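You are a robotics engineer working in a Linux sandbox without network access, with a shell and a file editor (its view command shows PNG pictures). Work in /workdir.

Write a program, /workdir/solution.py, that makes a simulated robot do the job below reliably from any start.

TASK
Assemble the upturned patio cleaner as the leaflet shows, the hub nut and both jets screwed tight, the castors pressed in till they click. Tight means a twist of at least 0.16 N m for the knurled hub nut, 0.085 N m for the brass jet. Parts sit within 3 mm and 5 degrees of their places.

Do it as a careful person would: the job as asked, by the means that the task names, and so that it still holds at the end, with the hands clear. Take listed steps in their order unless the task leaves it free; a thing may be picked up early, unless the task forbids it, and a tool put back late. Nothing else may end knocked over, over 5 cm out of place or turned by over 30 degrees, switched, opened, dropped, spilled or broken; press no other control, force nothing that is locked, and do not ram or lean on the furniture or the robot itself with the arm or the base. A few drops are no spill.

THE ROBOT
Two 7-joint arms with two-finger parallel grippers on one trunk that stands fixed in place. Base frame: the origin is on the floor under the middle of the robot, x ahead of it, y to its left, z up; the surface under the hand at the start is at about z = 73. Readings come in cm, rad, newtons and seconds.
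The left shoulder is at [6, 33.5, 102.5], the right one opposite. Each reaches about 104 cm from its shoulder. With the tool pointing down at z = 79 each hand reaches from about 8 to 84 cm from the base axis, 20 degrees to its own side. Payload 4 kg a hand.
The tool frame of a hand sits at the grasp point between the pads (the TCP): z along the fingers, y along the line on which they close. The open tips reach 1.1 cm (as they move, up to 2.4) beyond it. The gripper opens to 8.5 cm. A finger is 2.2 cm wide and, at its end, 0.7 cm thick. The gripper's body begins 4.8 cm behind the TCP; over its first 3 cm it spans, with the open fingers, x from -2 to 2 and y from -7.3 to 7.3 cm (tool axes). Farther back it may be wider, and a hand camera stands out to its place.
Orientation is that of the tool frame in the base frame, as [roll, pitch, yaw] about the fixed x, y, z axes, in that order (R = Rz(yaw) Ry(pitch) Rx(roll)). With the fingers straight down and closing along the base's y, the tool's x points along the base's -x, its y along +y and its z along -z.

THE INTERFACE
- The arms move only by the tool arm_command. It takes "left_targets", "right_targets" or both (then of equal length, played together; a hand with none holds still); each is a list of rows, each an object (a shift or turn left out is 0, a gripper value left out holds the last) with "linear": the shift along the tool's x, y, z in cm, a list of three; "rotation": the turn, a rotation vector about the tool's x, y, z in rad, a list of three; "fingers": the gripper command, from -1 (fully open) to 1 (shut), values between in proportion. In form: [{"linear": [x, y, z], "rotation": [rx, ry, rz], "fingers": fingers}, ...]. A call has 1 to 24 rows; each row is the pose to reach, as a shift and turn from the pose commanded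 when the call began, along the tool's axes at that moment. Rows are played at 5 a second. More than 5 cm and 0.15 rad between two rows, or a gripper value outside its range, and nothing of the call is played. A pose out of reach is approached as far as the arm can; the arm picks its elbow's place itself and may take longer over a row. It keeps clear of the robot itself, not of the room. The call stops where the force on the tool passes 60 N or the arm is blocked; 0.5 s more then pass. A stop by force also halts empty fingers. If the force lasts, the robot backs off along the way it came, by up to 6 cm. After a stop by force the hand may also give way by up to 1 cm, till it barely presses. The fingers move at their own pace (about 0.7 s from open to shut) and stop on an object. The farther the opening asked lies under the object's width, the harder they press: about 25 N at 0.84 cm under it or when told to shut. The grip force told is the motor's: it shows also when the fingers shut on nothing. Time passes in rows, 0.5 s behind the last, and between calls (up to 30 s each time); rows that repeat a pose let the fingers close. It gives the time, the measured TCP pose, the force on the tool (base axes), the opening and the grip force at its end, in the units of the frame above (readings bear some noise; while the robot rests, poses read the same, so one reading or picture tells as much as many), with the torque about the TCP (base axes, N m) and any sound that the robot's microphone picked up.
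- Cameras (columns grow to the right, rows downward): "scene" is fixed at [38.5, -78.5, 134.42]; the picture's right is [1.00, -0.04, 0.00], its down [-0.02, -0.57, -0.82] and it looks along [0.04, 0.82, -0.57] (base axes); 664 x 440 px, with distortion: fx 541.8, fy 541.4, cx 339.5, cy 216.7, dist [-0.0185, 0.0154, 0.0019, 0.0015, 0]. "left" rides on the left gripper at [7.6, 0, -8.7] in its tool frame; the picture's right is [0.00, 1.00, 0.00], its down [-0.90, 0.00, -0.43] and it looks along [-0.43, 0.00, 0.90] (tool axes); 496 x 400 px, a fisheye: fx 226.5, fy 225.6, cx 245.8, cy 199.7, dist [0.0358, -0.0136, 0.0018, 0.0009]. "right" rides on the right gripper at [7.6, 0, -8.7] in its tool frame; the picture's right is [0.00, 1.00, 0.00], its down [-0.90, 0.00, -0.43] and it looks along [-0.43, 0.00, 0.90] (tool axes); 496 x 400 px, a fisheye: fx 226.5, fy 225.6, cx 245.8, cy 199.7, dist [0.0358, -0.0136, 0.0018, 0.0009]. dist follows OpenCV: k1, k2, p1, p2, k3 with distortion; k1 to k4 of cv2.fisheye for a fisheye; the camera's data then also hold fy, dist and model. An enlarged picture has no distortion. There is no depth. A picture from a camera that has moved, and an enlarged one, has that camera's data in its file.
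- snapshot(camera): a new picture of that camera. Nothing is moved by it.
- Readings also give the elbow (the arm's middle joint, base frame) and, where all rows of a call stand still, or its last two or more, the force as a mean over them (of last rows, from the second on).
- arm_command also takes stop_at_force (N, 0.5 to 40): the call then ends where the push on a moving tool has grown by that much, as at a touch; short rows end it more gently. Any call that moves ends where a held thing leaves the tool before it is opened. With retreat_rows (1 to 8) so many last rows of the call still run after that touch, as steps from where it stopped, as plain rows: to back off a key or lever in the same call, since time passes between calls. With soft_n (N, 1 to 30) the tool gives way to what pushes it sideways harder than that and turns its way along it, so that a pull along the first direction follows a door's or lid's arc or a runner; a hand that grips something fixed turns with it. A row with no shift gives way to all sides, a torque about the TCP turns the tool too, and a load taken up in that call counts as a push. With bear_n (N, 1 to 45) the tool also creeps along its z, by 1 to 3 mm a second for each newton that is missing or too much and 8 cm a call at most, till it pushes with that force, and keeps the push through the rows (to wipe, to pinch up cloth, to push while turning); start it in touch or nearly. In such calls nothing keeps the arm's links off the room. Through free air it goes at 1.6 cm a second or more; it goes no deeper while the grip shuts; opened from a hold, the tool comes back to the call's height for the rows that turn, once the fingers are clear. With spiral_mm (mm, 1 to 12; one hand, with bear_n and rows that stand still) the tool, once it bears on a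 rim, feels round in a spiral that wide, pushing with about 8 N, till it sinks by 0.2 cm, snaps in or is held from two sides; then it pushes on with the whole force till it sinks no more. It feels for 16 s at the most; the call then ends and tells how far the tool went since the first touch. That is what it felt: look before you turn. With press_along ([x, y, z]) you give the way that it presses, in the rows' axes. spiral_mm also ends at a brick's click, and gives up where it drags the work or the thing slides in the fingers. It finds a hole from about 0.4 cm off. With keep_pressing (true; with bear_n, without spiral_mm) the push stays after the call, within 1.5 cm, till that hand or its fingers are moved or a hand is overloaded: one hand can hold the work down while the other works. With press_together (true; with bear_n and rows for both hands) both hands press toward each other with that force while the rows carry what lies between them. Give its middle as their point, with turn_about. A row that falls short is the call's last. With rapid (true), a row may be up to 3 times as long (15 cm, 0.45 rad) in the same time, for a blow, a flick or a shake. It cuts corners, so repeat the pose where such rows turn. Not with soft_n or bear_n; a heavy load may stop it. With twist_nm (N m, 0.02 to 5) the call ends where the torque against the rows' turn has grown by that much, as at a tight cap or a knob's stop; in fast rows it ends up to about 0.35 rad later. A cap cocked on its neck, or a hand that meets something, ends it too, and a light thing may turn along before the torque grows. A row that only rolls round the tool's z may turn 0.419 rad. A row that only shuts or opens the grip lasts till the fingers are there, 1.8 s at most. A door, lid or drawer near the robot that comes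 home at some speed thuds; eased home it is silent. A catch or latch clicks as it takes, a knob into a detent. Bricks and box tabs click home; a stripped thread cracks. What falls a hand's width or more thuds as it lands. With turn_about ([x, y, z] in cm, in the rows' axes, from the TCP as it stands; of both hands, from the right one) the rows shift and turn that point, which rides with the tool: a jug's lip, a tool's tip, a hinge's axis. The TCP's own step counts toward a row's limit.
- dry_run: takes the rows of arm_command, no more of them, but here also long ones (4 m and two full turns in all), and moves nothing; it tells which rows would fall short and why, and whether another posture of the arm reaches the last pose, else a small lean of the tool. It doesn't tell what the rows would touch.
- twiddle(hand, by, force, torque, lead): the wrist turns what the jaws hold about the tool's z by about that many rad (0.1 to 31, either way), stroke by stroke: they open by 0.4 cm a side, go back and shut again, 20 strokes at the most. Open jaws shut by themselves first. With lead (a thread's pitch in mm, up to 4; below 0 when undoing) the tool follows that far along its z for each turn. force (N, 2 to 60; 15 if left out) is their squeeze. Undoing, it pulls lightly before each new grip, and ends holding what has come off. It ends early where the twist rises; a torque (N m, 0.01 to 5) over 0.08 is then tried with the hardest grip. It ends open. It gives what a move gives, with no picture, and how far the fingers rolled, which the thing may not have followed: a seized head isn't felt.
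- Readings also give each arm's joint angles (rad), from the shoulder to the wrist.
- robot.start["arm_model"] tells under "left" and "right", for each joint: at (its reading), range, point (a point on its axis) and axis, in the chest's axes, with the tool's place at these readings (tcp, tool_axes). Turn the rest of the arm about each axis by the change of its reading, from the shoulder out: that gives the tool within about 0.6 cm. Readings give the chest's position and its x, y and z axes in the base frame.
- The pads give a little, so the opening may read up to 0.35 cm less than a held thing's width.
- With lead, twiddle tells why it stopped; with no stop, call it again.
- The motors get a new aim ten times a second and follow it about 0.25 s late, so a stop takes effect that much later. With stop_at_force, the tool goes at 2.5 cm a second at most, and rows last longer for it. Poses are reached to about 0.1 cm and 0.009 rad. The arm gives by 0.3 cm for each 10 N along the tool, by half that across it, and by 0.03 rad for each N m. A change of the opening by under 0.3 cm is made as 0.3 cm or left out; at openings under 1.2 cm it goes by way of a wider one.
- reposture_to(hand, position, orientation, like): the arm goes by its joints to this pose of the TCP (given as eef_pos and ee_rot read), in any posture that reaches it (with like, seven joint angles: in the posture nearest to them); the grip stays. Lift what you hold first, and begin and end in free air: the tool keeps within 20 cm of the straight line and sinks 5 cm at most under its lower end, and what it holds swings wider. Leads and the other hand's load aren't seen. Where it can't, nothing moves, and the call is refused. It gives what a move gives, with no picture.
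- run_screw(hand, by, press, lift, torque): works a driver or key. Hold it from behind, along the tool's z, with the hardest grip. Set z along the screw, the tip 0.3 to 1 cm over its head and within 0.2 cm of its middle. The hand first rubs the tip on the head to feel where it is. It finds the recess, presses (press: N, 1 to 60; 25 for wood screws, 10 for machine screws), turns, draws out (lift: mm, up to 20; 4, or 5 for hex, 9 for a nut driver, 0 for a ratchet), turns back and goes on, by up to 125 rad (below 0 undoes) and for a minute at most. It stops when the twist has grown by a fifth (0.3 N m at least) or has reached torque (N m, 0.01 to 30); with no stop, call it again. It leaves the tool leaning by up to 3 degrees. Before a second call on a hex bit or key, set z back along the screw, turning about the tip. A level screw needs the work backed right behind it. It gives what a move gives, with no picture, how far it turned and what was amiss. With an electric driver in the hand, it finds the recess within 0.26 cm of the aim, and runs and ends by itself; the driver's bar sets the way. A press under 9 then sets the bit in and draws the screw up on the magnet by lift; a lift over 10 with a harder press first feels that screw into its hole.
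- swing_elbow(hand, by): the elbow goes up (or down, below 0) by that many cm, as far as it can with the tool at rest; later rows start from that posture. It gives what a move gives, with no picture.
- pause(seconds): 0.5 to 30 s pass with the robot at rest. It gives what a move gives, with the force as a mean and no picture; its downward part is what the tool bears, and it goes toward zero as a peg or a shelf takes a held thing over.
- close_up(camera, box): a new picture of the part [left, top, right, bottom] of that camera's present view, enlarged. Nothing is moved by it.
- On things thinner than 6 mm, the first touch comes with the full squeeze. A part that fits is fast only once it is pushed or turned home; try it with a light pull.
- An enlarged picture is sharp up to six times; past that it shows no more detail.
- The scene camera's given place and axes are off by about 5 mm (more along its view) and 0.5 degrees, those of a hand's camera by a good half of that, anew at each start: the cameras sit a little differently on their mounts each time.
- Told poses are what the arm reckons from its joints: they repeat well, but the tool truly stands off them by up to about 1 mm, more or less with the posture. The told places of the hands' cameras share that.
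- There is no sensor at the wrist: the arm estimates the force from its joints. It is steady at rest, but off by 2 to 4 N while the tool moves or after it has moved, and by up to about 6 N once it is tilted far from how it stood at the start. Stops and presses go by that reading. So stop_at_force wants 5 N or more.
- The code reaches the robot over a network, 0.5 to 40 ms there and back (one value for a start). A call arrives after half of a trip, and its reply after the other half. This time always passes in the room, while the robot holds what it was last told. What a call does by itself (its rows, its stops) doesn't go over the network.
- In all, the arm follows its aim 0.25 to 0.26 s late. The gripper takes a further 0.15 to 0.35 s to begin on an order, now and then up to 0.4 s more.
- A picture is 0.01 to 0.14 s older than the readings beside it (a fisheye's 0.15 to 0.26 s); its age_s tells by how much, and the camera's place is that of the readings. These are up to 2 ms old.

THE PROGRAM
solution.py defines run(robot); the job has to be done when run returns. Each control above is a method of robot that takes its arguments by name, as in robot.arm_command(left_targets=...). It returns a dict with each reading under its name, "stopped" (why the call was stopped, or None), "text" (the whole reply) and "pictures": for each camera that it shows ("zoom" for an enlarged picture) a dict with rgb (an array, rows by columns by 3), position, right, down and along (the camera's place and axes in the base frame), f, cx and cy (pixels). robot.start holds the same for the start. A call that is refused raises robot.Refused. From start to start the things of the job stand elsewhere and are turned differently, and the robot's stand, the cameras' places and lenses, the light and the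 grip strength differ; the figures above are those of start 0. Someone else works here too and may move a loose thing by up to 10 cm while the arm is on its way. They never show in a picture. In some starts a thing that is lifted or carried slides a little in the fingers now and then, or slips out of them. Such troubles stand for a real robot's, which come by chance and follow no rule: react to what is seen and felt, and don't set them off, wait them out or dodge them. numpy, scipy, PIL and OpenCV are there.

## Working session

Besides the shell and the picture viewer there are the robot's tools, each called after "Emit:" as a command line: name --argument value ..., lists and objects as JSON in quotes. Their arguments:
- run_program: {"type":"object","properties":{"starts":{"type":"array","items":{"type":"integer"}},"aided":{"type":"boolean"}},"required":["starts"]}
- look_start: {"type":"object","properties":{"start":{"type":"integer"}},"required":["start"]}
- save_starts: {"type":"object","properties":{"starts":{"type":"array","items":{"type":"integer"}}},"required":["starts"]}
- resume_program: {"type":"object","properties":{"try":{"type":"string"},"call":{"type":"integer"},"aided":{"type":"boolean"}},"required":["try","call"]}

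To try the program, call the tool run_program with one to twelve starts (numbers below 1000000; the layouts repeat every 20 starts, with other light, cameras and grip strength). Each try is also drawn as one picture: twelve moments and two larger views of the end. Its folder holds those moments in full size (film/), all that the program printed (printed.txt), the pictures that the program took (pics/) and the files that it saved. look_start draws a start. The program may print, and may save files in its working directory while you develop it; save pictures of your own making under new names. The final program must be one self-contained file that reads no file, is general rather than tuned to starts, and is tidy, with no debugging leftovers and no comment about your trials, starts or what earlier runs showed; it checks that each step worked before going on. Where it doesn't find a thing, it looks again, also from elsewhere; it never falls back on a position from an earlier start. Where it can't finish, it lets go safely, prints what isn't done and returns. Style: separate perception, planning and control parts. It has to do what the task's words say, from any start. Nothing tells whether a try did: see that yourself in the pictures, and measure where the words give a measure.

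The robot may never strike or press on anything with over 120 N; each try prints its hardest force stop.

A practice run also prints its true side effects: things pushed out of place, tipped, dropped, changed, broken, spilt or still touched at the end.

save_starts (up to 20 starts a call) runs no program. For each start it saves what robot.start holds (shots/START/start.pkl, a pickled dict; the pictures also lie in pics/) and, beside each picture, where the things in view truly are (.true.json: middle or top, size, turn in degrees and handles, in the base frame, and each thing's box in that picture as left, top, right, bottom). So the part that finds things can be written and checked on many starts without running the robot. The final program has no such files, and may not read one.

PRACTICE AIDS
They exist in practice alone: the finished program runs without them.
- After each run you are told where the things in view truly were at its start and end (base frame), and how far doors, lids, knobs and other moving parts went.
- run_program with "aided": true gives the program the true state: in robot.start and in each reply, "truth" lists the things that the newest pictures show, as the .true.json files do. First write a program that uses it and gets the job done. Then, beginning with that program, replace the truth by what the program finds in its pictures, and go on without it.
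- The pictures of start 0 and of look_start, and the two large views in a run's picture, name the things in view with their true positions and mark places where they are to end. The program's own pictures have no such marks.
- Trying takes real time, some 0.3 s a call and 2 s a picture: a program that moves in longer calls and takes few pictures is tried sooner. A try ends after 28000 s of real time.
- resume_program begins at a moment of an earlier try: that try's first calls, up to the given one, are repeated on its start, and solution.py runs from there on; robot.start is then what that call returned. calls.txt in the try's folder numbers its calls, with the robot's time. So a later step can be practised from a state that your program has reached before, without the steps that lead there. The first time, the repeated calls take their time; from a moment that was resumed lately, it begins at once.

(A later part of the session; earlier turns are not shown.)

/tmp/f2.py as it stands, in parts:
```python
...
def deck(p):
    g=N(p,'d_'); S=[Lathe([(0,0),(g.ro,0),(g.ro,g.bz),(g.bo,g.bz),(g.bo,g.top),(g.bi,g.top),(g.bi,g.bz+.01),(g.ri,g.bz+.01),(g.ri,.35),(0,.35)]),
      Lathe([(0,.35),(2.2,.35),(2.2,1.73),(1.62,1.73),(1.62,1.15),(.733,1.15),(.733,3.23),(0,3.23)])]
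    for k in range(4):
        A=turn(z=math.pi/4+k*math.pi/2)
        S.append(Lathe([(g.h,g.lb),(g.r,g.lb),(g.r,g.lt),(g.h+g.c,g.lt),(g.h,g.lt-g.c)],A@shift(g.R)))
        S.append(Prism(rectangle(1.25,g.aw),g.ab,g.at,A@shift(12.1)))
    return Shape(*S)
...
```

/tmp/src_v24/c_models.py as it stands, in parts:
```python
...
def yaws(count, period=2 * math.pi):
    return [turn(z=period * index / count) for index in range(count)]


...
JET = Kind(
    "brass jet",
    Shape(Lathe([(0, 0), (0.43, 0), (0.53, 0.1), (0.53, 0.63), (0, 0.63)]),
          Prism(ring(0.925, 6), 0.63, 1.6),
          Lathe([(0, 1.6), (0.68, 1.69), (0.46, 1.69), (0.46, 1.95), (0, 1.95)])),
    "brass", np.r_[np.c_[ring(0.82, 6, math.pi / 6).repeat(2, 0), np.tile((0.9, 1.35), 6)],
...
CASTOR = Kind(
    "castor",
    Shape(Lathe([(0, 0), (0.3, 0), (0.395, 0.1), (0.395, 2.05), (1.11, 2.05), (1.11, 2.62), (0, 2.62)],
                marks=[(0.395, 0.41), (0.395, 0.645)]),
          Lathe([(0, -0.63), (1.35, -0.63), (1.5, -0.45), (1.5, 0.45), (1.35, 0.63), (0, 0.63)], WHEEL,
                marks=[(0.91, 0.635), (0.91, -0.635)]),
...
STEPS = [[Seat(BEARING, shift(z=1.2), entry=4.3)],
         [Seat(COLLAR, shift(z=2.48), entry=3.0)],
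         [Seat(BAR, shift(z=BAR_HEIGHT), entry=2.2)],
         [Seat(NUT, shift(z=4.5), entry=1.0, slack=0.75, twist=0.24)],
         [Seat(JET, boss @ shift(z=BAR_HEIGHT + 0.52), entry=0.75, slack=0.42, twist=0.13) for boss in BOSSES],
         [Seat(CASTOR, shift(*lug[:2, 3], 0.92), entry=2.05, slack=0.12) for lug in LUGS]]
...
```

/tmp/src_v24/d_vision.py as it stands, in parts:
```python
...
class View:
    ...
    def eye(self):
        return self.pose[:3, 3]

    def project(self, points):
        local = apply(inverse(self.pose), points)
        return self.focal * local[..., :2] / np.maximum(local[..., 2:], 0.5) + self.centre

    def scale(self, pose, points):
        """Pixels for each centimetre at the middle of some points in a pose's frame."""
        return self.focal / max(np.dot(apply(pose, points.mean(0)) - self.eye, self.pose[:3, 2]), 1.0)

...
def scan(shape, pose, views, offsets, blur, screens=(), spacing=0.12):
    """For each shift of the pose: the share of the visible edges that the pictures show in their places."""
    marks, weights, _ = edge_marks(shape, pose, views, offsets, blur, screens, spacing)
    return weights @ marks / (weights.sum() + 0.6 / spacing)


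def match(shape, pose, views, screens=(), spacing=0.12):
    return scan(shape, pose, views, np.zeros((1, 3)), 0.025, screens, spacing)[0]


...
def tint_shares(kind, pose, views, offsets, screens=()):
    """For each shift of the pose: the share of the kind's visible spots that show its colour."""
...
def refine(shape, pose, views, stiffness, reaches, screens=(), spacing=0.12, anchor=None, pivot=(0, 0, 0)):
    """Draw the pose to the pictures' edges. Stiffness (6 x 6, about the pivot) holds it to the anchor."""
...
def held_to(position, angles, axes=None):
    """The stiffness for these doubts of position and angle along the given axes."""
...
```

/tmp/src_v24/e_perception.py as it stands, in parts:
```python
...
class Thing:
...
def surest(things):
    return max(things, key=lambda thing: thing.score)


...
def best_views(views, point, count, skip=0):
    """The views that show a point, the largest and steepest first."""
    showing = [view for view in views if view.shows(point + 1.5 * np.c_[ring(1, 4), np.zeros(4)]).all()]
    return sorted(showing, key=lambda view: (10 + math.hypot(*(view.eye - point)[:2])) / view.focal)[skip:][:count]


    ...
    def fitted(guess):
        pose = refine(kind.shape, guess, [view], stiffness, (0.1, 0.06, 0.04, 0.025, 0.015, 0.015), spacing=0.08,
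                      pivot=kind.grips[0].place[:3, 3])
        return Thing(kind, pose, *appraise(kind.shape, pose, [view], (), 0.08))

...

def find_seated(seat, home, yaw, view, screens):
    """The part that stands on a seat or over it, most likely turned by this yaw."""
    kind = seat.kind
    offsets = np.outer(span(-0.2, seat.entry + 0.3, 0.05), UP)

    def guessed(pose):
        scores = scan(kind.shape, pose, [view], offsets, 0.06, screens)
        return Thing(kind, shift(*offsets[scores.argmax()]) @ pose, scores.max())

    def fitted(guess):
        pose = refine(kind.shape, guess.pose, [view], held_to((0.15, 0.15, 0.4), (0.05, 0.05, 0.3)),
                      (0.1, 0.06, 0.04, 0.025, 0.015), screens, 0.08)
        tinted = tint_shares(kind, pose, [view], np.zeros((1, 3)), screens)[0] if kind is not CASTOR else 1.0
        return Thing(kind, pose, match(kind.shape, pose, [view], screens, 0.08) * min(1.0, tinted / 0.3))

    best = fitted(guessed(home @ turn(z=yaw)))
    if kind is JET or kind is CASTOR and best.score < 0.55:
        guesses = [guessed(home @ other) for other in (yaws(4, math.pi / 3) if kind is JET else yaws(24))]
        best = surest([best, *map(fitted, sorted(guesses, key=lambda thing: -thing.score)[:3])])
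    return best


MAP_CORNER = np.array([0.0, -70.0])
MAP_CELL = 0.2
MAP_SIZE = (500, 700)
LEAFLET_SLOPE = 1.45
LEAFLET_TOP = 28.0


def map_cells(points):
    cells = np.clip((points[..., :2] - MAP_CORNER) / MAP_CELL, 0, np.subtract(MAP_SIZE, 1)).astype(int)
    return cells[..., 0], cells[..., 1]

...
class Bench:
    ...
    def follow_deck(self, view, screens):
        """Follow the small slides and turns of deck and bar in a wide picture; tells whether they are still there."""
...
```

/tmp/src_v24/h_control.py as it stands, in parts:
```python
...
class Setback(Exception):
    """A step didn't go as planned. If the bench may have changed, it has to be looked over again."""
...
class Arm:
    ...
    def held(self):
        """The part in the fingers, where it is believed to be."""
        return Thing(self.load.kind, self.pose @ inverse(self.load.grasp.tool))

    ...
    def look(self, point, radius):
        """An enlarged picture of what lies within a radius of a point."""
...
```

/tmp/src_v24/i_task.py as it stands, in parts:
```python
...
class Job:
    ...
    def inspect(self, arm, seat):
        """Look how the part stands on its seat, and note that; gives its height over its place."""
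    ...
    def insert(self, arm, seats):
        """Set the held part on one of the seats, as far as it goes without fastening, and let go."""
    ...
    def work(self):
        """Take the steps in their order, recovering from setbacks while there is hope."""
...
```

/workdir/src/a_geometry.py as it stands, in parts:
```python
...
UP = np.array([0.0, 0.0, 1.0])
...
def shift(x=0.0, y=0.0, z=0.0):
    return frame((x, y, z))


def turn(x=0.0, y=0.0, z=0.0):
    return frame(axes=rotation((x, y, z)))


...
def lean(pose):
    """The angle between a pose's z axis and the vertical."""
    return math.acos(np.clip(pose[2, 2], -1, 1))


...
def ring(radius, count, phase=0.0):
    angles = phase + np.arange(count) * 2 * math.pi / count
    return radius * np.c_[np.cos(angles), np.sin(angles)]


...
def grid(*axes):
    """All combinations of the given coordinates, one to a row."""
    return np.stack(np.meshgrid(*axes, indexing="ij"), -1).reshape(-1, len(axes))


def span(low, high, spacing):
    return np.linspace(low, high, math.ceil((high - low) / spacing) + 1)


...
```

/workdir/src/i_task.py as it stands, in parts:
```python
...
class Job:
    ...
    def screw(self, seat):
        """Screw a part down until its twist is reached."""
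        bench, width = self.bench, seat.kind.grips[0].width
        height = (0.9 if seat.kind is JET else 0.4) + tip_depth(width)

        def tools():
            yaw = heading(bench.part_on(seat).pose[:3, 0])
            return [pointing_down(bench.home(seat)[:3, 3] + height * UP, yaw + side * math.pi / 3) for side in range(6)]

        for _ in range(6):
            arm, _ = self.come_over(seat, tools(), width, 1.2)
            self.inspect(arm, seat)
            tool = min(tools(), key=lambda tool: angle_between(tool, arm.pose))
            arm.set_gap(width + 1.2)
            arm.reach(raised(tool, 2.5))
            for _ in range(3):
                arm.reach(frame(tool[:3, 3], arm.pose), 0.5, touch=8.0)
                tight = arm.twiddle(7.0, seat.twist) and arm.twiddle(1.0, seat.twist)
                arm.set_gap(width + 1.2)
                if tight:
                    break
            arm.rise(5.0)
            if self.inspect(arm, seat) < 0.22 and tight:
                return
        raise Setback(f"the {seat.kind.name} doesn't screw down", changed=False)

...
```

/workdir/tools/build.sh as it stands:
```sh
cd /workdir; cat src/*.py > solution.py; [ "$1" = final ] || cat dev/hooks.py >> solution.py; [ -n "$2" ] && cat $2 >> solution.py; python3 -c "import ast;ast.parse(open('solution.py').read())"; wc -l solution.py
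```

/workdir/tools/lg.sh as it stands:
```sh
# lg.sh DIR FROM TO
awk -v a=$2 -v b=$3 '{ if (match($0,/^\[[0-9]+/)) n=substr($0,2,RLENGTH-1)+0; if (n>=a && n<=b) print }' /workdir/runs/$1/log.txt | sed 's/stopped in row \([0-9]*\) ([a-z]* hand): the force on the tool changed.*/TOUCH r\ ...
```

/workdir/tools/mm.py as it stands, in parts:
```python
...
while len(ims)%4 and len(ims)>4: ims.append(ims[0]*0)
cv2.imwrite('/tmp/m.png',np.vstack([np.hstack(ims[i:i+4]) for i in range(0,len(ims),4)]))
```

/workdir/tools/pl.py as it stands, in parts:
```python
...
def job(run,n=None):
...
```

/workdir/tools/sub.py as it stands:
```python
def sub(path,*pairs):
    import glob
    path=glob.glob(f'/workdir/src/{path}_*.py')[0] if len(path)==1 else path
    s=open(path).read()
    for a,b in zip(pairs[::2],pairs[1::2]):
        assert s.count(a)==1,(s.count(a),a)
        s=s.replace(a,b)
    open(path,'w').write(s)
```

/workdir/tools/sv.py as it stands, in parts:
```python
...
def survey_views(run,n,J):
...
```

```bash
cd /workdir && cat tools/res.py && python3 - <<'E'
import sys; sys.path.insert(0,'tools')
from sub import sub
sub('i', '''        screens = [arm.held.screen] if arm.load else []
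        if not bench.follow_deck(arm.look((bench''', '''        screens = [arm.held.screen] if arm.load else []
        believed = bench.deck.pose, bench.bar_play
        if not bench.follow_deck(arm.look((bench''',
'''            if covered:
                return view
        raise Setback(f"the {seat.kind.name}'s seat can't be made out")
''', '''            if covered and seat.kind is CASTOR:
                break
        if not covered:
            raise Setback(f"the {seat.kind.name}'s seat can't be made out")
        if arm.load:
            bench.deck.pose, bench.bar_play = believed
        return view
''')
sub('e', '''    """The part that stands on a seat or over it, most likely turned by this yaw."""
    kind = seat.kind
    offsets = np.outer(span(-0.2, seat.entry + 0.3, 0.05), UP)

    def guessed(pose):
''', '''    """The part that stands on a seat, over it or on its rim, most likely turned by this yaw."""
    kind = seat.kind
    on_axis = np.outer(span(-0.2, seat.entry + 0.3, 0.05), UP)
    on_rim = grid(span(-1.0, 1.0, 0.08), span(-1.0, 1.0, 0.08), [seat.entry - 0.05])

    def guessed(pose, offsets):
''', '''    best = fitted(guessed(home @ turn(z=yaw)))
    if kind is JET or kind is CASTOR and best.score < 0.55:
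        guesses = [guessed(home @ other) for other in (yaws(4, math.pi / 3) if kind is JET else yaws(24))]
        best = surest([best, *map(fitted, sorted(guesses, key=lambda thing: -thing.score)[:3])])
    return best
''', '''    def rivals(turns, offsets):
        guesses = [guessed(home @ other, offsets) for other in turns]
        return map(fitted, sorted(guesses, key=lambda thing: -thing.score)[:3])

    best = fitted(guessed(home @ turn(z=yaw), on_axis))
    if kind is CASTOR and best.score < 0.55:
        best = surest([best, *rivals(yaws(24), on_axis)])
    if kind is JET:
        best = surest([best, *rivals(yaws(4, math.pi / 3), on_axis)])
    if kind is JET and best.score < 0.55:
        best = surest([best, *(jet for jet in rivals(yaws(4, math.pi / 3), on_rim) if jet.score > best.score + 0.15)])
    return best
''')
E
sh tools/lg.sh 037_start108 60 215 170 | head -60
```

```text
# res.py RUN N [body.py] : build a solution that resumes from stateN.pkl (or the bench pkl before N)
import sys,glob,pickle,base64,zlib,os,numpy as np
run,n=sys.argv[1],int(sys.argv[2]); D=f'/workdir/runs/{run}/'
num=lambda f,t:int(f.split(t)[-1][:-4])
fs=[f for f in glob.glob(D+'state*.pkl') if num(f,'state')<=n]
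if fs: d=pickle.load(open(max(fs,key=lambda f:num(f,'state')),'rb'))
else:
    sys.path.insert(0,'/workdir/tools'); import pl
    k=max(num(f,'bench') for f in glob.glob(D+'bench*.pkl') if num(f,'bench')<=n); J=pl.job(run,k); b=J.bench
    S=[s for st in pl.STEPS for s in st]; s=dict(J.link.readings); s.pop('truth',None)
    s['pictures']={k:{**p,'rgb':np.zeros((*p['rgb'].shape[:2],0),np.uint8)} for k,p in s['pictures'].items()}
    d=dict(things=[(t.kind.name,t.pose,float(t.score)) for t in [b.deck,*b.rack,*b.loose]],clutter=b.clutter[::2,::2].astype(np.float16),mounts={a.side:a.mount for a in J.arms},parked={a.side:False for a in J.arms},fitted={S.index(s):p for s,p in b.fitted.items()},done=[S.index(s) for s in J.done],votes=1,play=0,start=s)
body=open(sys.argv[3]).read() if len(sys.argv)>3 else 'def body(job):\n    try: job.work()\n    finally: job.finish()\n'
open('/tmp/extra.py','w').write(f'''
import base64 as _64, zlib as _z
_D = _pickle.loads(_z.decompress(_64.b64decode({base64.b64encode(zlib.compress(pickle.dumps(d)))!r})))
{body}
def run(robot):
    import types
    now = robot.start
    job = Job(types.SimpleNamespace(start=_D['start']))
    job.link.robot = robot; job.link.readings = now if 'left_eef_pos' in now else robot.pause(seconds=0.5)
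    _J['n'] = {n}
    _restore(job, _D)
    body(job)
''')
os.system('sh /workdir/tools/build.sh dev /tmp/extra.py')
[66] seat s0.65 [ 0.01 -0.02 0.02 0.01 0. -0. ] deckz 73.05 
[66] seat s0.78 [ 0.04 0. 0.11 0. -0. 0. ] deckz 73.14 
[66] seat s0.59 [-0.07 -0.06 0.03 -0. -0. -0. ] deckz 73.06 
[66] survey True votes 0.08 
 deck 49.8,-5.6,75.9 90 lean 0 s0.77 
 castor rack 47.1,-22.9,74.1 -0 lean 4 s0.87 
 ball bearing 52.8,17.2,73.6 -12 lean 0 s0.76 
 spray bar 36.5,18.9,73.6 176 lean 0 s0.59 
 castor 45.1,-19.9,74.0 77 lean 94 s0.74 
 castor 32.5,-11.8,73.9 137 lean 93 s0.69 
 castor 30.5,-23.9,73.9 72 lean 92 s0.68 
 castor 63.1,-31.8,73.9 -8 lean 95 s0.67 
 blue collar 36.6,9.4,73.4 -0 lean 1 s0.80 
 hub nut 51.1,9.1,73.7 1 lean 0 s0.76 
 brass jet 62.2,-20.4,73.8 -87 lean 90 s0.54 
 brass jet 32.7,-18.5,73.8 67 lean 90 s0.53
[66] CHOOSE ball bearing [52.8 17.21 73.62] right cost 1.79 w3.20 grasp 1.42 spare 1.4 pick tilt 0d camyaw 3 place tilt 0u camyaw 0 [49.86 -5.55 74.23] seat
[70] part ball bearing s0.86 lean 0 [52.78 17.2 73.63] [-0.02 -0.01 0.01 -0. 0. -0. ]
[74] part ball bearing s0.84 lean 0 [52.75 17.21 73.63] [-0.03 0. -0. 0. -0. -0.07]
[79] TRUE ball bearing [66. 6.8 74.6] -23.0 tilt 89
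[79] reposture_to {} [53.68, 6.57, 85.93] F [2.2, 1.3, -1.1] gap 0.0 heard: thud | stopped (right hand): the held thing left the tool; the commanded pose is now the measu
[79] *** Setback: the ball bearing left the fingers
[80] TRUE ball bearing [71.1 5.5 74.6] 167.0 tilt 90
[140] seat s0.64 [ 0.01 0.01 0.07 -0. -0. -0. ] deckz 73.04 
[140] seat s0.74 [ 0.02 -0. 0.09 0. 0. -0. ] deckz 73.07 
[140] seat s0.69 [-0.08 -0.09 -0.05 -0. 0. -0. ] deckz 72.92 
[140] survey True votes 0.12 
 deck 49.8,-5.6,75.8 90 lean 0 s0.80 
 castor rack 47.1,-22.9,74.1 -0 lean 4 s0.87 
 spray bar 36.5,19.0,73.6 176 lean 0 s0.60 
 castor 63.1,-31.8,73.9 -8 lean 93 s0.70 
 castor 32.5,-11.8,73.9 137 lean 93 s0.70 
 castor 30.5,-23.9,73.9 73 lean 92 s0.66 
 blue collar 36.5,9.4,73.4 9 lean 0 s0.82 
 castor 45.0,-19.9,73.9 77 lean 93 s0.68 
 hub nut 51.1,9.2,73.7 0 lean 0 s0.78 
 brass jet 32.6,-18.5,73.8 67 lean 90 s0.61 
 brass jet 62.2,-20.4,73.8 -87 lean 90 s0.56
[146] seat s0.85 [-0. -0.02 0.01 0. 0. -0. ] deckz 73.00 | deck s0.64 [-0.03 -0.08 0.02 -0. ] play 0.0
[146] stance ball bearing [-0.01 -0.15 -0.28] lean 0.067 yaw 5 s0.00
[146] *** Setback: no ball bearing is to be seen
[207] seat s0.65 [0.04 0. 0.06 0. 0. 0. ] deckz 73.01 | deck s0.64 [-0.03 -0.08 0.02 -0. ] play 0.0
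[207] seat s0.58 [-0.07 -0.05 0.1 0. -0.01 -0. ] deckz 73.05 | deck s0.64 [-0.03 -0.08 0.02 -0. ] play 0.0
[207] seat s0.77 [ 0.03 -0. 0.2 -0. -0. 0. ] deckz 73.15 | deck s0.64 [-0.03 -0.08 0.02 -0. ] play 0.0
[207] survey True votes 0.21 
 deck 49.8,-5.6,75.8 90 lean 0 s0.79 
 castor rack 47.1,-22.9,74.1 -0 lean 4 s0.87 
 spray bar 36.5,18.9,73.6 177 lean 1 s0.62 
 castor 30.5,-23.9,74.0 72 lean 92 s0.71 
 castor 32.5,-11.8,73.9 137 lean 92 s0.73 
 castor 63.1,-31.7,73.9 -8 lean 91 s0.66 
 blue collar 36.6,9.4,73.4 1 lean 1 s0.79 
 castor 45.1,-19.9,73.9 77 lean 92 s0.64 
 hub nut 51.1,9.1,73.7 -0 lean 0 s0.81 
 brass jet 32.7,-18.5,73.8 66 lean 90 s0.66 
 brass jet 62.2,-20.4,73.8 -86 lean 90 s0.55
[212] seat s0.85 [ 0.01 -0.01 0.04 0. -0. -0. ] deckz 73.03 | deck s0.64 [-0.03 -0.05 0.04 0. ] play 0.0
[212] stance ball bearing [ 0.02 -0.15 -0.34] lean 0.063 yaw 1 s0.00
[212] *** Setback: no ball bearing is to be seen
```

```bash
cd /workdir && cat > /tmp/t108.py <<'E'
import sys; sys.path.insert(0,'/workdir/tools')
from sv import *
run='037_start108'; P=np.array([71.1,5.5,74.6]); tiles=[]
for n in (140,207):
    J=job(run,n); wide,close=survey_views(run,n,J)
    for v in best_views(close,P,3)+best_views(wide,P,2):
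        u=v.project(P); s=v.scale(np.eye(4),P[None]); r=int(3.2*s)
        im=cv2.getRectSubPix(np.ascontiguousarray(v.rgb[:,:,::-1]),(2*r,2*r),tuple(map(float,u)))
        im=cv2.resize(im,(220,220)); cv2.putText(im,f"{n} {s:.0f}px/cm eye {v.eye[0]:.0f},{v.eye[1]:.0f}",(2,12),0,.4,(255,0,255)); tiles.append(im)
while len(tiles)%5: tiles.append(np.zeros_like(tiles[0]))
cv2.imwrite('/tmp/m.png',np.vstack([np.hstack(tiles[i:i+5]) for i in range(0,len(tiles),5)]))
E
python3 /tmp/t108.py
```

```text
(no output)
```

View /tmp/m.png

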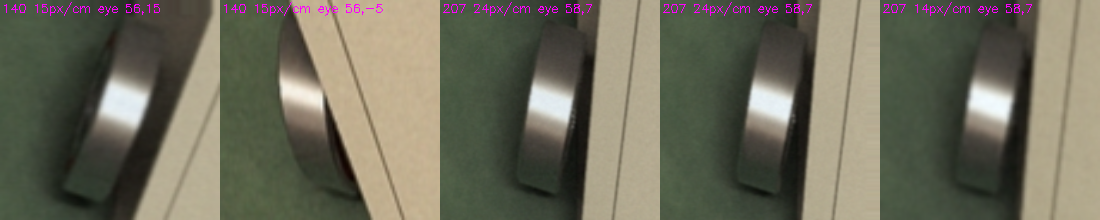

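```bash
cd /workdir && cat > /tmp/body_jets.py <<'E'
def body(job):
    del STEPS[5:]
    job.work()
E
python3 tools/res.py 037_start101 307 /tmp/body_jets.py; ls runs/037_start106/state*
```

```text
2680 solution.py
runs/037_start106/state141.pkl
runs/037_start106/state180.pkl
runs/037_start106/state213.pkl
runs/037_start106/state244.pkl
runs/037_start106/state309.pkl
runs/037_start106/state365.pkl
runs/037_start106/state474.pkl
runs/037_start106/state540.pkl
runs/037_start106/state604.pkl
runs/037_start106/state608.pkl
runs/037_start106/state65.pkl
runs/037_start106/state672.pkl
runs/037_start106/state741.pkl
runs/037_start106/state808.pkl
runs/037_start106/state874.pkl
runs/037_start106/state891.pkl
runs/037_start106/state971.pkl
runs/037_start106/state992.pkl
```

Emit:
resume_program --try "037_start101" --call 307 --aided true

```text
start 101: the program ran to its end; ended at 1286 s after 270 calls; force stops 0; side effects: none; picture: runs/038_start101/film.png
truly, at the start (base frame, cm): patio cleaner deck middle [48.0, 8.5, 75.9], turned -90.0 degrees; ball bearing middle [51.6, 25.3, 73.6], turned -64.0 degrees; seal collar middle [45.7, 41.0, 73.4], turned -101.0 degrees; spray bar middle [49.2, 31.8, 73.6], turned 2.0 degrees; knurled hub nut middle [37.6, 26.0, 73.7], turned -135.0 degrees; castor middle [36.1, -10.1, 74.3], turned -11.0 degrees; castor middle [33.3, -17.3, 74.0], turned -159.0 degrees; castor middle [30.8, -1.6, 74.0], turned -105.0 degrees; castor middle [59.1, -9.2, 74.2], turned 154.0 degrees; brass jet middle [32.1, 10.5, 73.8], turned 63.0 degrees; brass jet middle [50.2, -19.0, 73.8], turned -130.0 degrees; cup seal middle [49.8, -23.8, 73.4], turned -90.0 degrees; hollow dowel middle [56.5, -24.0, 73.6], turned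 -90.0 degrees; cup seal middle [42.9, -24.1, 73.4], turned -90.0 degrees; seal retainer middle [49.7, -30.4, 73.5], turned -90.0 degrees; hollow dowel middle [56.5, -30.5, 73.6], turned -90.0 degrees
truly, at the end (base frame, cm): patio cleaner deck middle [46.5, 8.7, 75.9], turned -102.0 degrees; ball bearing middle [46.5, 8.7, 74.8], turned -90.0 degrees; seal collar middle [46.5, 8.7, 75.9], turned -159.0 degrees; spray bar middle [46.6, 8.7, 76.9], turned -102.0 degrees; knurled hub nut middle [46.5, 8.7, 78.3], turned -158.0 degrees; castor middle [36.1, -10.1, 74.3], turned -11.0 degrees; castor middle [33.3, -17.3, 74.0], turned -159.0 degrees; castor middle [30.8, -1.6, 74.0], turned -105.0 degrees; castor middle [59.1, -9.2, 74.2], turned 154.0 degrees; brass jet middle [48.2, 16.3, 77.9], turned -144.0 degrees; brass jet middle [44.9, 1.1, 77.9], turned -12.0 degrees; alloy pump head middle [36.0, -47.0, 75.5], turned -90.0 degrees; grease tin middle [53.5, 42.3, 73.8], turned -75.0 degrees; leaflet middle [78.1, 1.6, 86.3], turned -90.0 degrees; brown mailer right inner wall middle [38.7, 43.7, 73.1], turned to -0.0 degrees (shut 90.0, open 0.0); brown mailer right wall top middle [38.7, 46.7, 73.1], turned to -0.0 degrees (shut 90.0, open 0.0)
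truly, parts that move: brown mailer right inner wall turns from 90 (shut) to 0 (open) degrees: -0 at the start, -0 to -0 on the way, -0 at the end; brown mailer right wall top turns from 90 (shut) to 0 (open) degrees: -0 at the start, -0 to -0 on the way, -0 at the end; brown mailer right outer wall turns from 90 (shut) to 0 (open) degrees: -0 at the start, -0 to -0 on the way, -0 at the end; brown mailer right front ear turns from 90 (shut) to 0 (open) degrees: -0 at the start, -0 to -0 on the way, -0 at the end; brown mailer right back ear turns from 90 (shut) to 0 (open) degrees: 0 at the start, 0 to 0 on the way, 0 at the end; brown mailer right lid wing turns from 90 (shut) to 0 (open) degrees: 0 at the start, 0 to 0 on the way, 0 at the end; brown mailer front wall turns from 90 (shut) to 0 (open) degrees: 0 at the start, 0 to 0 on the way, 0 at the end
[338] Setback: the brass jet doesn't sit right
[345] Setback: the brass jet lies otherwise than planned for
[351] Setback: the brass jet is hidden from the hand's camera
[537] Setback: the brass jet doesn't screw down
```

```bash
cd /workdir && sh tools/lg.sh 038_start101 333 580 170 | grep -v "^ [a-z]" | head -90
```

```text
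[333] TRUE brass jet [48.2 0.7 78.2] 1.0 tilt 2
[333] release [ 0.01 -0.04 0.54] F [-2.8, 0.9, 5.3]
[334] TRUE brass jet [48.2 16.2 78.4] 180.0 tilt 21
[338] seat s0.66 [ 0.15 -0.03 -0.01 0. -0. -0.02] deckz 72.98 | deck s0.86 [-0.07 0.01 0.02 -0. ] play 2.5
[338] stance brass jet [0.15 0.5 0.71] lean 0.030 yaw 39 s0.44
[338] *** Setback: the brass jet doesn't sit right
[339] CHOOSE brass jet [47.42 16.32 78.47] left cost 0.39 w1.85 grasp 0.12 spare 1.4 pick tilt 0d camyaw 101 place tilt 2d camyaw 107 [47.91 16.22 76.78] seat
[345] part brass jet s0.61 lean 0 [47.88 14.87 74.33] [ 0.46 -1.45 -4.14 -0.03 0.01 -1.7 ]
[345] *** Setback: the brass jet lies otherwise than planned for
[345] CHOOSE brass jet [47.88 14.87 74.33] left cost -9.91 w8.50 grasp 1.60 spare 0.0 pick tilt 34u camyaw -112 place tilt 34u camyaw -112 [46.68 15.37 73.35] SLIDE push 
[351] part brass jet s0.61 lean 0 [47.88 14.87 74.33] [0. 0. 0. 0. 0. 0.]
[351] *** Setback: the brass jet is hidden from the hand's camera
[351] CHOOSE brass jet [47.88 14.87 74.33] right cost -11.69 w8.50 grasp 1.60 spare 0.0 pick tilt 34u camyaw -112 place tilt 34u camyaw -112 [46.68 15.37 73.35] SLIDE pus
[359] part brass jet s0.61 lean 0 [47.88 14.87 74.33] [0. 0. 0. 0. 0. 0.]
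[359] *** Setback: the brass jet is hidden from the hand's camera
[420] seat s0.60 [ 0.02 0. 0.04 -0. 0. -0. ] deckz 73.00 | deck s0.69 [-0.05 -0.11 -0.02 -0.01] play 2.1
[420] seat s0.59 [ 0.04 0.02 0.15 -0.01 -0.01 -0. ] deckz 73.11 | deck s0.69 [-0.05 -0.11 -0.02 -0.01] play 2.1
[420] seat s0.69 [ 0.01 -0.03 0. -0. -0.01 -0. ] deckz 72.96 | deck s0.69 [-0.05 -0.11 -0.02 -0.01] play 2.1
[420] survey True votes 0.47 
[420] CHOOSE brass jet [47.93 16.31 78.34] left cost 1.32 w1.85 grasp 0.27 spare 1.4 pick tilt 8d camyaw -27 place tilt 29d camyaw 77 [47.94 16.29 76.79] seat
[424] part brass jet s0.77 lean 31 [47.96 16.25 78.34] [ 0.03 -0.06 -0. -0. -0. -0. ]
[428] part brass jet s0.79 lean 31 [47.97 16.23 78.33] [ 0. -0.02 -0.01 -0. -0. -0. ]
[435] held s0.85 [ 0. -0.06 0.08 -0. 0.03 -0. ] gap [1.84]
[437] seat s0.59 [ 0. -0.07 0.11 0.02 0. 0. ] deckz 72.95 | deck s0.64 [-0.1 0.01 0.03 0. ] play 0.7
[440] held s0.83 [-0.03 0.02 0.01 0. 0.01 0. ] gap [1.84]
[442] seat s0.54 [ 0.03 0.01 -0.01 0. 0. -0. ] deckz 72.97 | deck s0.62 [ 0.03 0.05 -0.11 0. ] play 0.7
[444] release [ 0.05 -0.04 0.28] F [0.9, -0.1, -1.7]
[449] seat s0.61 [0. 0.04 0.05 0. 0. 0. ] deckz 73.02 | deck s0.62 [-0.06 0.02 0.01 -0. ] play 0.2
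[449] stance brass jet [-0. -0. 0.43] lean 0.004 yaw 16 s0.82
[457] seat s0.74 [-0.03 -0.08 0.03 0. -0. -0. ] deckz 72.98 | deck s0.66 [ 0.09 -0.1 -0.08 -0. ] play 0.7
[457] stance brass jet [ 0.01 -0.03 0.62] lean 0.016 yaw 15 s0.87
[460] TRUE brass jet [47.9 0.6 77.9] -1.0 tilt 0
[460] twiddle {'by': 7.0} [48.28, 16.2, 80.15] F [-0.8, -2.2, -1.3] gap 2.48 fingers rolled: 6.999 | strokes: 4
[463] TRUE brass jet [48.4 16.2 78. ] -157.0 tilt 0
[463] twiddle {'by': 7.0} [48.37, 16.19, 79.91] F [0.6, 0.2, -1.2] gap 2.48 fingers rolled: 6.999 | strokes: 4
[466] twiddle {'by': 7.0} [48.52, 16.22, 80.03] F [0.6, -0.1, -0.7] gap 2.48 fingers rolled: 5.55 | strokes: 4 | stopped: TIGHT
[467] twiddle {'by': 1.0} [48.56, 16.23, 80.06] F [-1.2, 0.0, -2.1] gap 2.48 fingers rolled: 0.035 | strokes: 2 | stopped: TIGHT
[472] seat s0.61 [-0.08 -0.08 0.02 0. 0. -0. ] deckz 72.97 | deck s0.65 [ 0.04 0.06 -0.03 -0. ] play -3.0
[472] stance brass jet [ 0.01 -0.02 0.22] lean 0.018 yaw 18 s0.89
[476] seat s0.69 [-0.07 -0.09 0.02 0. -0. -0. ] deckz 72.96 | deck s0.65 [ 0.06 0.1 -0.03 0. ] play -3.0
[476] stance brass jet [ 0.01 -0.01 0.23] lean 0.019 yaw 18 s0.90
[479] TRUE brass jet [47.3 0.7 77.9] -4.0 tilt 0
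[479] twiddle {'by': 7.0} [48.68, 16.14, 80.12] F [0.5, -2.0, -2.0] gap 2.48 fingers rolled: 0.035 | strokes: 2 | stopped: TIGHT
[480] twiddle {'by': 1.0} [48.78, 16.08, 80.13] F [0.2, -2.0, -0.1] gap 2.48 fingers rolled: 0.017 | strokes: 2 | stopped: TIGHT
[485] seat s0.69 [-0.06 -0.06 0.01 0. 0. -0. ] deckz 72.97 | deck s0.66 [-0.12 0.12 -0.01 -0.02] play -3.4
[485] stance brass jet [ 0.01 -0.01 0.23] lean 0.019 yaw 18 s0.89
[489] seat s0.70 [-0.06 -0.07 0.02 0. 0. -0. ] deckz 72.97 | deck s0.65 [ 0.07 0.05 -0.02 0. ] play -3.4
[489] stance brass jet [ 0.02 -0.01 0.22] lean 0.019 yaw 18 s0.88
[492] twiddle {'by': 7.0} [48.73, 16.18, 80.07] F [1.0, -0.8, -1.1] gap 2.48 fingers rolled: 0.035 | strokes: 2 | stopped: TIGHT
[493] twiddle {'by': 1.0} [48.76, 16.16, 80.1] F [0.7, -0.9, 0.9] gap 2.48 fingers rolled: 0.035 | strokes: 2 | stopped: TIGHT
[498] seat s0.70 [-0.06 -0.07 0.01 0. 0. -0. ] deckz 72.97 | deck s0.65 [-0.02 0.08 -0.02 -0.01] play -3.4
[498] stance brass jet [ 0.01 -0.01 0.22] lean 0.019 yaw 18 s0.89
[502] seat s0.68 [-0.06 -0.07 0.01 0. 0. -0.01] deckz 72.96 | deck s0.65 [ 0.09 0.07 -0.02 -0. ] play -3.4
[502] stance brass jet [ 0.01 -0.02 0.22] lean 0.018 yaw 18 s0.88
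[505] twiddle {'by': 7.0} [48.7, 16.22, 80.08] F [0.3, 0.6, -0.5] gap 2.48 fingers rolled: 0.035 | strokes: 2 | stopped: TIGHT
[506] TRUE patio cleaner deck [47.7 8.4 75.9] -93.0 tilt 0
[506] TRUE ball bearing [47.7 8.4 74.8] -81.0 tilt 0
[506] TRUE seal collar [47.7 8.4 75.9] -150.0 tilt 0
[506] TRUE spray bar [47.7 8.4 76.9] -96.0 tilt 0
[506] TRUE knurled hub nut [47.7 8.4 78.3] -149.0 tilt 0
[506] TRUE brass jet [46.9 0.7 77.9] -6.0 tilt 0
[506] twiddle {'by': 1.0} [48.75, 16.21, 80.09] F [0.2, -0.9, 0.2] gap 2.48 fingers rolled: 0.035 | strokes: 2 | stopped: TIGHT
[511] seat s0.68 [-0.08 -0.07 0.01 0. 0. -0. ] deckz 72.96 | deck s0.67 [-0.04 0.08 -0.01 -0.01] play -3.4
[511] stance brass jet [ 0.01 -0.02 0.23] lean 0.019 yaw 18 s0.90
[515] seat s0.70 [-0.07 -0.07 0.01 0. 0. -0. ] deckz 72.96 | deck s0.65 [ 0.06 0.04 -0.01 0. ] play -3.4
[515] stance brass jet [ 0.01 -0.02 0.23] lean 0.018 yaw 18 s0.90
[518] TRUE brass jet [46.5 0.7 77.9] -7.0 tilt 0
[518] twiddle {'by': 7.0} [48.66, 16.12, 80.1] F [-1.3, -1.2, -1.6] gap 2.48 fingers rolled: 0.035 | strokes: 2 | stopped: TIGHT
[519] twiddle {'by': 1.0} [48.71, 16.11, 80.13] F [0.0, -1.9, 0.4] gap 2.48 fingers rolled: 0.017 | strokes: 2 | stopped: TIGHT
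[524] seat s0.70 [-0.07 -0.06 -0. 0. 0. -0. ] deckz 72.94 | deck s0.66 [-0.29 0.07 -0.01 -0.04] play -3.4
[524] stance brass jet [ 0.01 -0.02 0.23] lean 0.019 yaw 18 s0.88
[528] seat s0.69 [-0.06 -0.06 0. 0. -0. -0.01] deckz 72.95 | deck s0.66 [ 0.08 0.04 -0. 0. ] play -3.4
[528] stance brass jet [ 0. -0.02 0.24] lean 0.018 yaw 18 s0.88
[531] TRUE patio cleaner deck [47.3 8.4 75.9] -96.0 tilt 0
[531] TRUE ball bearing [47.3 8.4 74.8] -84.0 tilt 0
[531] TRUE seal collar [47.3 8.4 75.9] -153.0 tilt 0
[531] TRUE spray bar [47.3 8.4 76.9] -99.0 tilt 0
[531] TRUE knurled hub nut [47.3 8.4 78.3] -152.0 tilt 0
[531] TRUE brass jet [46. 0.7 77.9] -9.0 tilt 0
[531] twiddle {'by': 7.0} [48.68, 16.06, 80.09] F [1.2, -1.3, -0.9] gap 2.48 fingers rolled: 0.017 | strokes: 2 | stopped: TIGHT
[532] twiddle {'by': 1.0} [48.71, 16.01, 80.09] F [1.1, -1.9, 0.2] gap 2.48 fingers rolled: 0.035 | strokes: 2 | stopped: TIGHT
[537] seat s0.70 [-0.07 -0.05 0.01 0. 0. -0. ] deckz 72.95 | deck s0.66 [-0.09 0.09 -0. -0.02] play -3.4
[537] stance brass jet [ 0.01 -0.02 0.23] lean 0.018 yaw 18 s0.89
[537] *** Setback: the brass jet doesn't screw down
[541] seat s0.73 [-0.08 -0.01 0. -0. -0. -0. ] deckz 72.97 | deck s0.66 [ 0.07 0.05 0.01 -0. ] play -3.4
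[541] stance brass jet [-0.03 -0.03 0.21] lean 0.019 yaw 18 s0.88
[544] TRUE patio cleaner deck [47. 8.6 75.9] -98.0 tilt 0
[544] TRUE spray bar [47. 8.6 76.9] -102.0 tilt 0
[544] TRUE knurled hub nut [47. 8.6 78.3] -154.0 tilt 0
[544] TRUE brass jet [45.4 0.9 77.9] -11.0 tilt 0
```

```bash
cd /workdir && for r in runs/03[3-7]*; do awk -v r=$(basename $r) '/CHOOSE brass/{f=1; c=$0; sub(/.*cost/,"",c); sub(/pick.*place/,"",c); sub(/\[.*/,"",c)} f&&/ seat s/&&rel==""{n=split($0,p,"play"); pl=p[2]} f&&/release/{rel=$0} f&&rel!=""&&/ seat s/{n=split($0,p,"play"); pl2=p[2]} f&&rel!=""&&/stance brass/{sub(/.*release/,"",rel); split(rel,a,"]"); split(a[1],b," "); print substr(r,10), c, "rel", b[length(b)], "F", a[2], "play", pl, pl2; rel=""; f=0}' $r/log.txt; done | sed 's/ \+/ /g; s/grasp//; s/spare//; s/camyaw//; s/F F//' | sort -k7 | cut -c1-110; grep -n "keep_off" src/*.py | cut -c1-160
```

```text
106 0.60 w1.60  0.16  1.4 tilt 19u  -79 rel 0.39  [0.7, 0.1, 0.1 play -3.4 -3.4
76 0.55 w1.60  0.12  1.4 tilt 1u  -78 rel 0.35  [0.3, -0.2, 2.0 play 3.4 2.5
64 2.24 w1.85  1.04  1.4 tilt 35d  -108 rel 0.36  [-0.1, 1.3, 3.1 play -3.4 -3.4
107 2.33 w1.85  1.05  1.4 tilt 35d  -14 rel 0.31  [-0.7, -1.4, 2.9 play -1.1 -0.2
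77 2.36 w1.85  0.98  1.4 tilt 35d  -162 rel 0.35  [-0.9, 1.6, 1.4 play -0.2 -1.6
61 1.71 w1.85  1.04  1.4 tilt 35d  -90 rel 0.33  [0.4, 3.9, 1.9 play -0.7 -0.2
103 2.22 w1.85  1.04  1.4 tilt 35d  -91 rel 0.35  [-0.7, -1.9, 1.4 play -2.1 -1.1
104 2.04 w1.85  1.04  1.4 tilt 35d  -91 rel 0.4  [-2.0, 0.8, 2.4 play -0.7 -1.1
75 1.93 w1.85  1.04  1.4 tilt 35d  69 rel 0.41  [-2.6, -2.3, 3.1 play -3.4 -2.5
100 2.24 w1.85  1.05  1.4 tilt 35d  83 rel 0.29  [0.5, -2.6, 0.0 play -0.2 -3.9
60 2.24 w1.85  1.05  1.4 tilt 35d  83 rel 0.38  [2.1, 3.1, 0.7 play 0.2 3.9
109 2.21 w1.85  1.04  1.4 tilt 35d  83 rel 0.4  [3.3, 2.1, 1.6 play -3.0 -3.0
79 2.94 w1.85  1.05  1.4 tilt 35d  86 rel 0.37  [1.2, 0.2, 1.8 play -2.5 -2.1
91 2.43 w1.85  1.18  1.4 tilt 43u  -88 rel 0.4  [-0.5, -1.4, 4.7 play 0.2 0.2
60 2.11 w1.85  1.18  1.4 tilt 45d  -115 rel 0.31  [-1.9, -1.0, 1.6 play -3.0 -1.6
82 2.64 w1.85  1.18  1.4 tilt 45d  -119 rel 0.34  [-2.7, -3.9, -1.0 play -3.4 -2.5
91 2.37 w1.85  1.18  1.4 tilt 45d  -120 rel 0.28  [-2.4, 2.8, 4.0 play -2.5 -2.1
106 2.04 w1.85  1.18  1.4 tilt 45d  -123 rel 0.43  [-1.4, -0.9, 1.9 play 0.7 -2.1
82 3.04 w1.85  1.15  1.4 tilt 55d  -88 rel 0.29  [0.5, -1.4, 1.4 play -2.1 -3.0
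102 2.68 w1.85  1.14  1.4 tilt 55d  -89 rel 0.35  [-0.8, 1.7, 0.9 play -0.7 -1.1
74 2.77 w1.85  1.15  1.4 tilt 55d  -92 rel 0.37  [-0.8, -0.8, 1.2 play -2.5 -2.1
86 2.95 w1.85  1.15  1.4 tilt 55d  89 rel 0.4  [0.3, 1.0, 3.6 play -1.1 -1.6
76 2.17 w1.85  1.15  1.4 tilt 55u  -105 rel 0.37  [-1.5, -0.8, 0.6 play -0.2 -0.7
49 2.05 w1.85  1.15  1.4 tilt 55u  -113 rel 0.45  [2.1, -0.5, 2.9 play -3.0 -2.5
104 2.20 w1.85  1.15  1.4 tilt 55u  -120 rel 0.4  [0.8, 2.8, 2.9 play -0.7 0.2
64 2.18 w1.85  1.14  1.4 tilt 55u  -120 rel 0.43  [-1.4, 0.9, 3.9 play 0.2 0.2
87 2.04 w1.85  1.15  1.4 tilt 55u  -129 rel 0.42  [0.4, 0.2, -0.4 play 3.0 2.5
107 2.04 w1.85  1.15  1.4 tilt 55u  -135 rel 0.56  [-0.3, -0.6, 0.8 play -0.2 -0.2
90 2.37 w1.85  1.15  1.4 tilt 55u  -86 rel 0.31  [-1.0, -0.2, 0.9 play 2.5 2.1
86 2.41 w1.85  1.16  1.4 tilt 55u  -88 rel 0.35  [-1.2, 0.6, 0.2 play 2.1 2.5
101 2.51 w1.85  1.15  1.4 tilt 55u  -89 rel 0.48  [-0.8, -0.1, 6.6 play 0.7 3.0
105 1.82 w1.85  1.15  1.4 tilt 55u  -90 rel 0.34  [-1.3, -1.9, 2.0 play 2.5 0.2
68 2.41 w1.85  1.15  1.4 tilt 55u  -90 rel 0.4  [1.2, 0.3, 0.2 play -0.2 -0.7
106 2.06 w1.85  1.14  1.4 tilt 55u  -90 rel 0.48  [2.9, 1.2, -0.9 play -3.9 -2.1
101 1.86 w1.85  1.14  1.4 tilt 55u  -91 rel 0.34  [2.7, -2.8, -0.1 play 0.2 0.2
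61 1.85 w1.85  1.15  1.4 tilt 55u  -94 rel 0.71  [0.1, 1.1, 1.8 play -3.4 -3.4
89 2.14 w1.85  1.15  1.4 tilt 55u  -95 rel 0.33  [-2.7, 0.0, 2.9 play -1.1 -1.1
109 2.15 w1.85  1.15  1.4 tilt 55u  -95 rel 0.46  [2.0, -0.1, 2.8 play 0.2 0.2
78 2.49 w1.85  1.15  1.4 tilt 55u  -97 rel 0.39  [0.2, -0.9, 1.0 play -2.1 -2.5
76 1.91 w1.85  1.15  1.4 tilt 55u  118 rel 0.54  [1.4, 1.5, 4.0 play -2.5 -2.5
79 2.11 w1.85  1.15  1.4 tilt 55u  120 rel 0.41  [0.0, -0.8, 3.8 play -0.2 -0.2
74 2.06 w1.85  1.18  1.4 tilt 55u  120 rel 0.51  [0.5, 0.4, 1.3 play 0.7 0.7
77 2.15 w1.85  1.15  1.4 tilt 55u  30 rel 0.55  [0.8, 1.5, 4.2 play -1.6 -1.1
87 2.41 w1.85  1.15  1.4 tilt 55u  34 rel 0.38  [0.4, 1.7, 3.6 play 0.7 0.7
78 2.24 w1.85  1.15  1.4 tilt 55u  72 rel 0.39  [-1.5, -1.8, 6.3 play -0.2 -0.7
85 3.41 w1.85  1.14  1.4 tilt 55u  76 rel 0.45  [-0.5, -0.9, 3.6 play 1.1 0.7
103 2.65 w1.85  1.14  1.4 tilt 55u  77 rel 0.45  [-0.1, -0.2, 3.0 play 0.7 0.2
75 1.95 w1.85  1.15  1.4 tilt 55u  87 rel 0.39  [-1.5, -1.4, 2.9 play 0.7 0.2
105 3.41 w1.85  1.14  1.4 tilt 55u  87 rel 0.42  [1.9, 1.1, 1.9 play -3.4 -3.4
101 2.51 w1.85  1.15  1.4 tilt 55u  87 rel 0.58  [-2.6, 0.9, 3.2 play -2.5 -2.5
102 2.06 w1.85  1.15  1.4 tilt 55u  95 rel 0.36  [-1.0, -0.5, 2.2 play 0.2 -0.2
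100 2.18 w1.85  1.15  1.4 tilt 55u  96 rel 0.41  [0.1, 1.7, 5.0 play -2.1 -2.1
src/c_models.py:28:    The pads stay keep_off above its lowest face as it is fitted.
src/c_models.py:40:    keep_off: float = 0.0
src/c_models.py:82:    grips=round_grips(1.6, 0.1, 1.2), keep_off=0.68)
src/c_models.py:89:    grips=round_grips(1.4, 0.05, 0.72), keep_off=0.15)
src/c_models.py:102:    grips=[Grip(shift(z=0.59), 2.28, (1.0, 0.55))], keep_off=0.25)
src/c_models.py:111:    grips=round_grips(1.39, 0.05, 1.25), keep_off=0.3)
src/c_models.py:125:    keep_off=-0.05)
src/c_models.py:141:    keep_off=2.9, wobble=0.12)
src/g_planning.py:187:        return list(firm_grasps(part, goal.pose, [*floors, (np.eye(4), part.kind.keep_off)]))
```

```bash
cd /workdir && for r in runs/03[0-7]*; do awk '/stance (brass|hub)/{l=$0} /Fitted: (brass|hub)/{sub(/.*stance /,"",l); k=substr(l,1,3); sub(/.*\[/,"",l); sub(/\].*/,"",l); n=split(l,a," "); print k, a[n]}' $r/log.txt; done | sort -k1,1 -k2,2n | awk '{printf "%s%s ", ($1!=p? "\n"$1": ":""), $2; p=$1}'; echo; grep -c "screw down" runs/03*/log.txt | grep -v ":0"
```

```text
bra: -0.12 -0.1 -0.08 -0.08 -0.07 -0.07 -0.06 -0.06 -0.05 -0.05 -0.05 -0.05 -0.04 -0.04 -0.04 -0.03 -0.03 -0.03 -0.01 -0.01 -0.01 0. 0.01 0.02 0.06 0.08 0.08 0.08 0.09 0.09 0.1 0.1 0.11 0.13 0.14 0.14 0.15 0.15 0.16 0.17 0.17 0.17 0.18 0.19 0.2 0.2 0.21 0.21 0.21 
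hub: -0.01 -0.01 -0.01 -0. -0. 0. 0.01 0.01 0.02 0.02 0.02 0.02 0.03 0.03 0.03 0.04 0.04 0.04 0.05 0.05 0.05 0.06 0.06 0.07 0.07 0.08 
runs/038_start101/log.txt:1
```

```bash
cd /workdir && python3 - <<'E'
import sys,re; sys.path.insert(0,'tools')
from sub import sub
s=open('src/e_perception.py').read()
a=s.index('def find_seated'); b=s.index('MAP_CORNER = ')
s=s[:a]+'''def find_seated(seat, home, yaw, view, screens):
    """The part that stands on a seat, most likely turned by this yaw; a jet may also be cocked or on the rim."""
    kind = seat.kind
    on_axis = np.outer(span(-0.2, seat.entry + 0.3, 0.05), UP)

    def best_of(turns, offsets=on_axis):
        guesses = []
        for pose in (home @ shift(*kind.middle) @ attitude @ shift(*-kind.middle) for attitude in turns):
            scores = scan(kind.shape, pose, [view], offsets, 0.06, screens)
            guesses.append(Thing(kind, shift(*offsets[scores.argmax()]) @ pose, scores.max()))
        return surest(map(fitted, sorted(guesses, key=lambda thing: -thing.score)[:3]))

    def fitted(guess):
        loose = 0.05 + lean(guess.pose)
        pose = refine(kind.shape, guess.pose, [view], held_to((0.15, 0.15, 0.4), (loose, loose, 0.3)),
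                      (0.1, 0.06, 0.04, 0.025, 0.015), screens, 0.08)
        tinted = tint_shares(kind, pose, [view], np.zeros((1, 3)), screens)[0] if kind is not CASTOR else 1.0
        return Thing(kind, pose, match(kind.shape, pose, [view], screens, 0.08) * min(1.0, tinted / 0.3))

    flats = yaws(4, math.pi / 3)
    best = best_of([turn(z=yaw), *(flats if kind is JET else ())])
    if best.score < 0.55 and kind is CASTOR:
        return surest([best, best_of(yaws(24))])
    if best.score < 0.55 and kind is JET:
        tilts = [np.eye(4), *(turn(*axis) for axis in np.c_[ring(0.4, 8), np.zeros(8)])]
        askew = best_of([tilt @ flat for tilt in tilts for flat in flats],
                        grid(span(-1.0, 1.0, 0.1), span(-1.0, 1.0, 0.1), [seat.slack + 0.2]))
        return askew if askew.score > best.score + 0.12 else best
    return best


'''+s[b:]
open('src/e_perception.py','w').write(s)
sub('i','if self.inspect(arm, seat) < 0.22 and tight:','if self.inspect(arm, seat) < 0.33 and tight:')
E
python3 tools/res.py 037_start101 307 /tmp/body_jets.py
```

```text
2681 solution.py
```

Emit:
resume_program --try "037_start101" --call 307 --aided true

```text
start 101: the program ran to its end; ended at 885 s after 68 calls; force stops 0; side effects: none; picture: runs/039_start101/film.png
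truly, at the start (base frame, cm): patio cleaner deck middle [48.0, 8.5, 75.9], turned -90.0 degrees; ball bearing middle [51.6, 25.3, 73.6], turned -64.0 degrees; seal collar middle [45.7, 41.0, 73.4], turned -101.0 degrees; spray bar middle [49.2, 31.8, 73.6], turned 2.0 degrees; knurled hub nut middle [37.6, 26.0, 73.7], turned -135.0 degrees; castor middle [36.1, -10.1, 74.3], turned -11.0 degrees; castor middle [33.3, -17.3, 74.0], turned -159.0 degrees; castor middle [30.8, -1.6, 74.0], turned -105.0 degrees; castor middle [59.1, -9.2, 74.2], turned 154.0 degrees; brass jet middle [32.1, 10.5, 73.8], turned 63.0 degrees; brass jet middle [50.2, -19.0, 73.8], turned -130.0 degrees; cup seal middle [49.8, -23.8, 73.4], turned -90.0 degrees; hollow dowel middle [56.5, -24.0, 73.6], turned -90.0 degrees; cup seal middle [42.9, -24.1, 73.4], turned -90.0 degrees; seal retainer middle [49.7, -30.4, 73.5], turned -90.0 degrees; hollow dowel middle [56.5, -30.5, 73.6], turned -90.0 degrees
truly, at the end (base frame, cm): patio cleaner deck middle [48.1, 8.5, 75.9], turned -91.0 degrees; ball bearing middle [48.1, 8.4, 74.8], turned -78.0 degrees; seal collar middle [48.1, 8.5, 75.9], turned -148.0 degrees; spray bar middle [48.1, 8.4, 76.9], turned -91.0 degrees; knurled hub nut middle [48.1, 8.5, 78.3], turned -147.0 degrees; castor middle [36.1, -10.1, 74.3], turned -11.0 degrees; castor middle [33.3, -17.3, 74.0], turned -159.0 degrees; castor middle [30.8, -1.6, 74.0], turned -105.0 degrees; castor middle [59.1, -9.2, 74.2], turned 154.0 degrees; brass jet middle [48.2, 16.2, 77.9], turned 180.0 degrees; brass jet middle [48.0, 0.6, 77.9], turned 0.0 degrees; alloy pump head middle [36.0, -47.0, 75.5], turned -90.0 degrees; grease tin middle [53.5, 42.3, 73.8],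 turned -75.0 degrees; leaflet middle [78.1, 1.6, 86.3], turned -90.0 degrees; brown mailer right inner wall middle [38.7, 43.7, 73.1], turned to -0.0 degrees (shut 90.0, open 0.0); brown mailer right wall top middle [38.7, 46.7, 73.1], turned to -0.0 degrees (shut 90.0, open 0.0)
truly, parts that move: brown mailer right inner wall turns from 90 (shut) to 0 (open) degrees: -0 at the start, -0 to -0 on the way, -0 at the end; brown mailer right wall top turns from 90 (shut) to 0 (open) degrees: -0 at the start, -0 to -0 on the way, -0 at the end; brown mailer right back ear turns from 90 (shut) to 0 (open) degrees: 0 at the start, 0 to 0 on the way, 0 at the end
```

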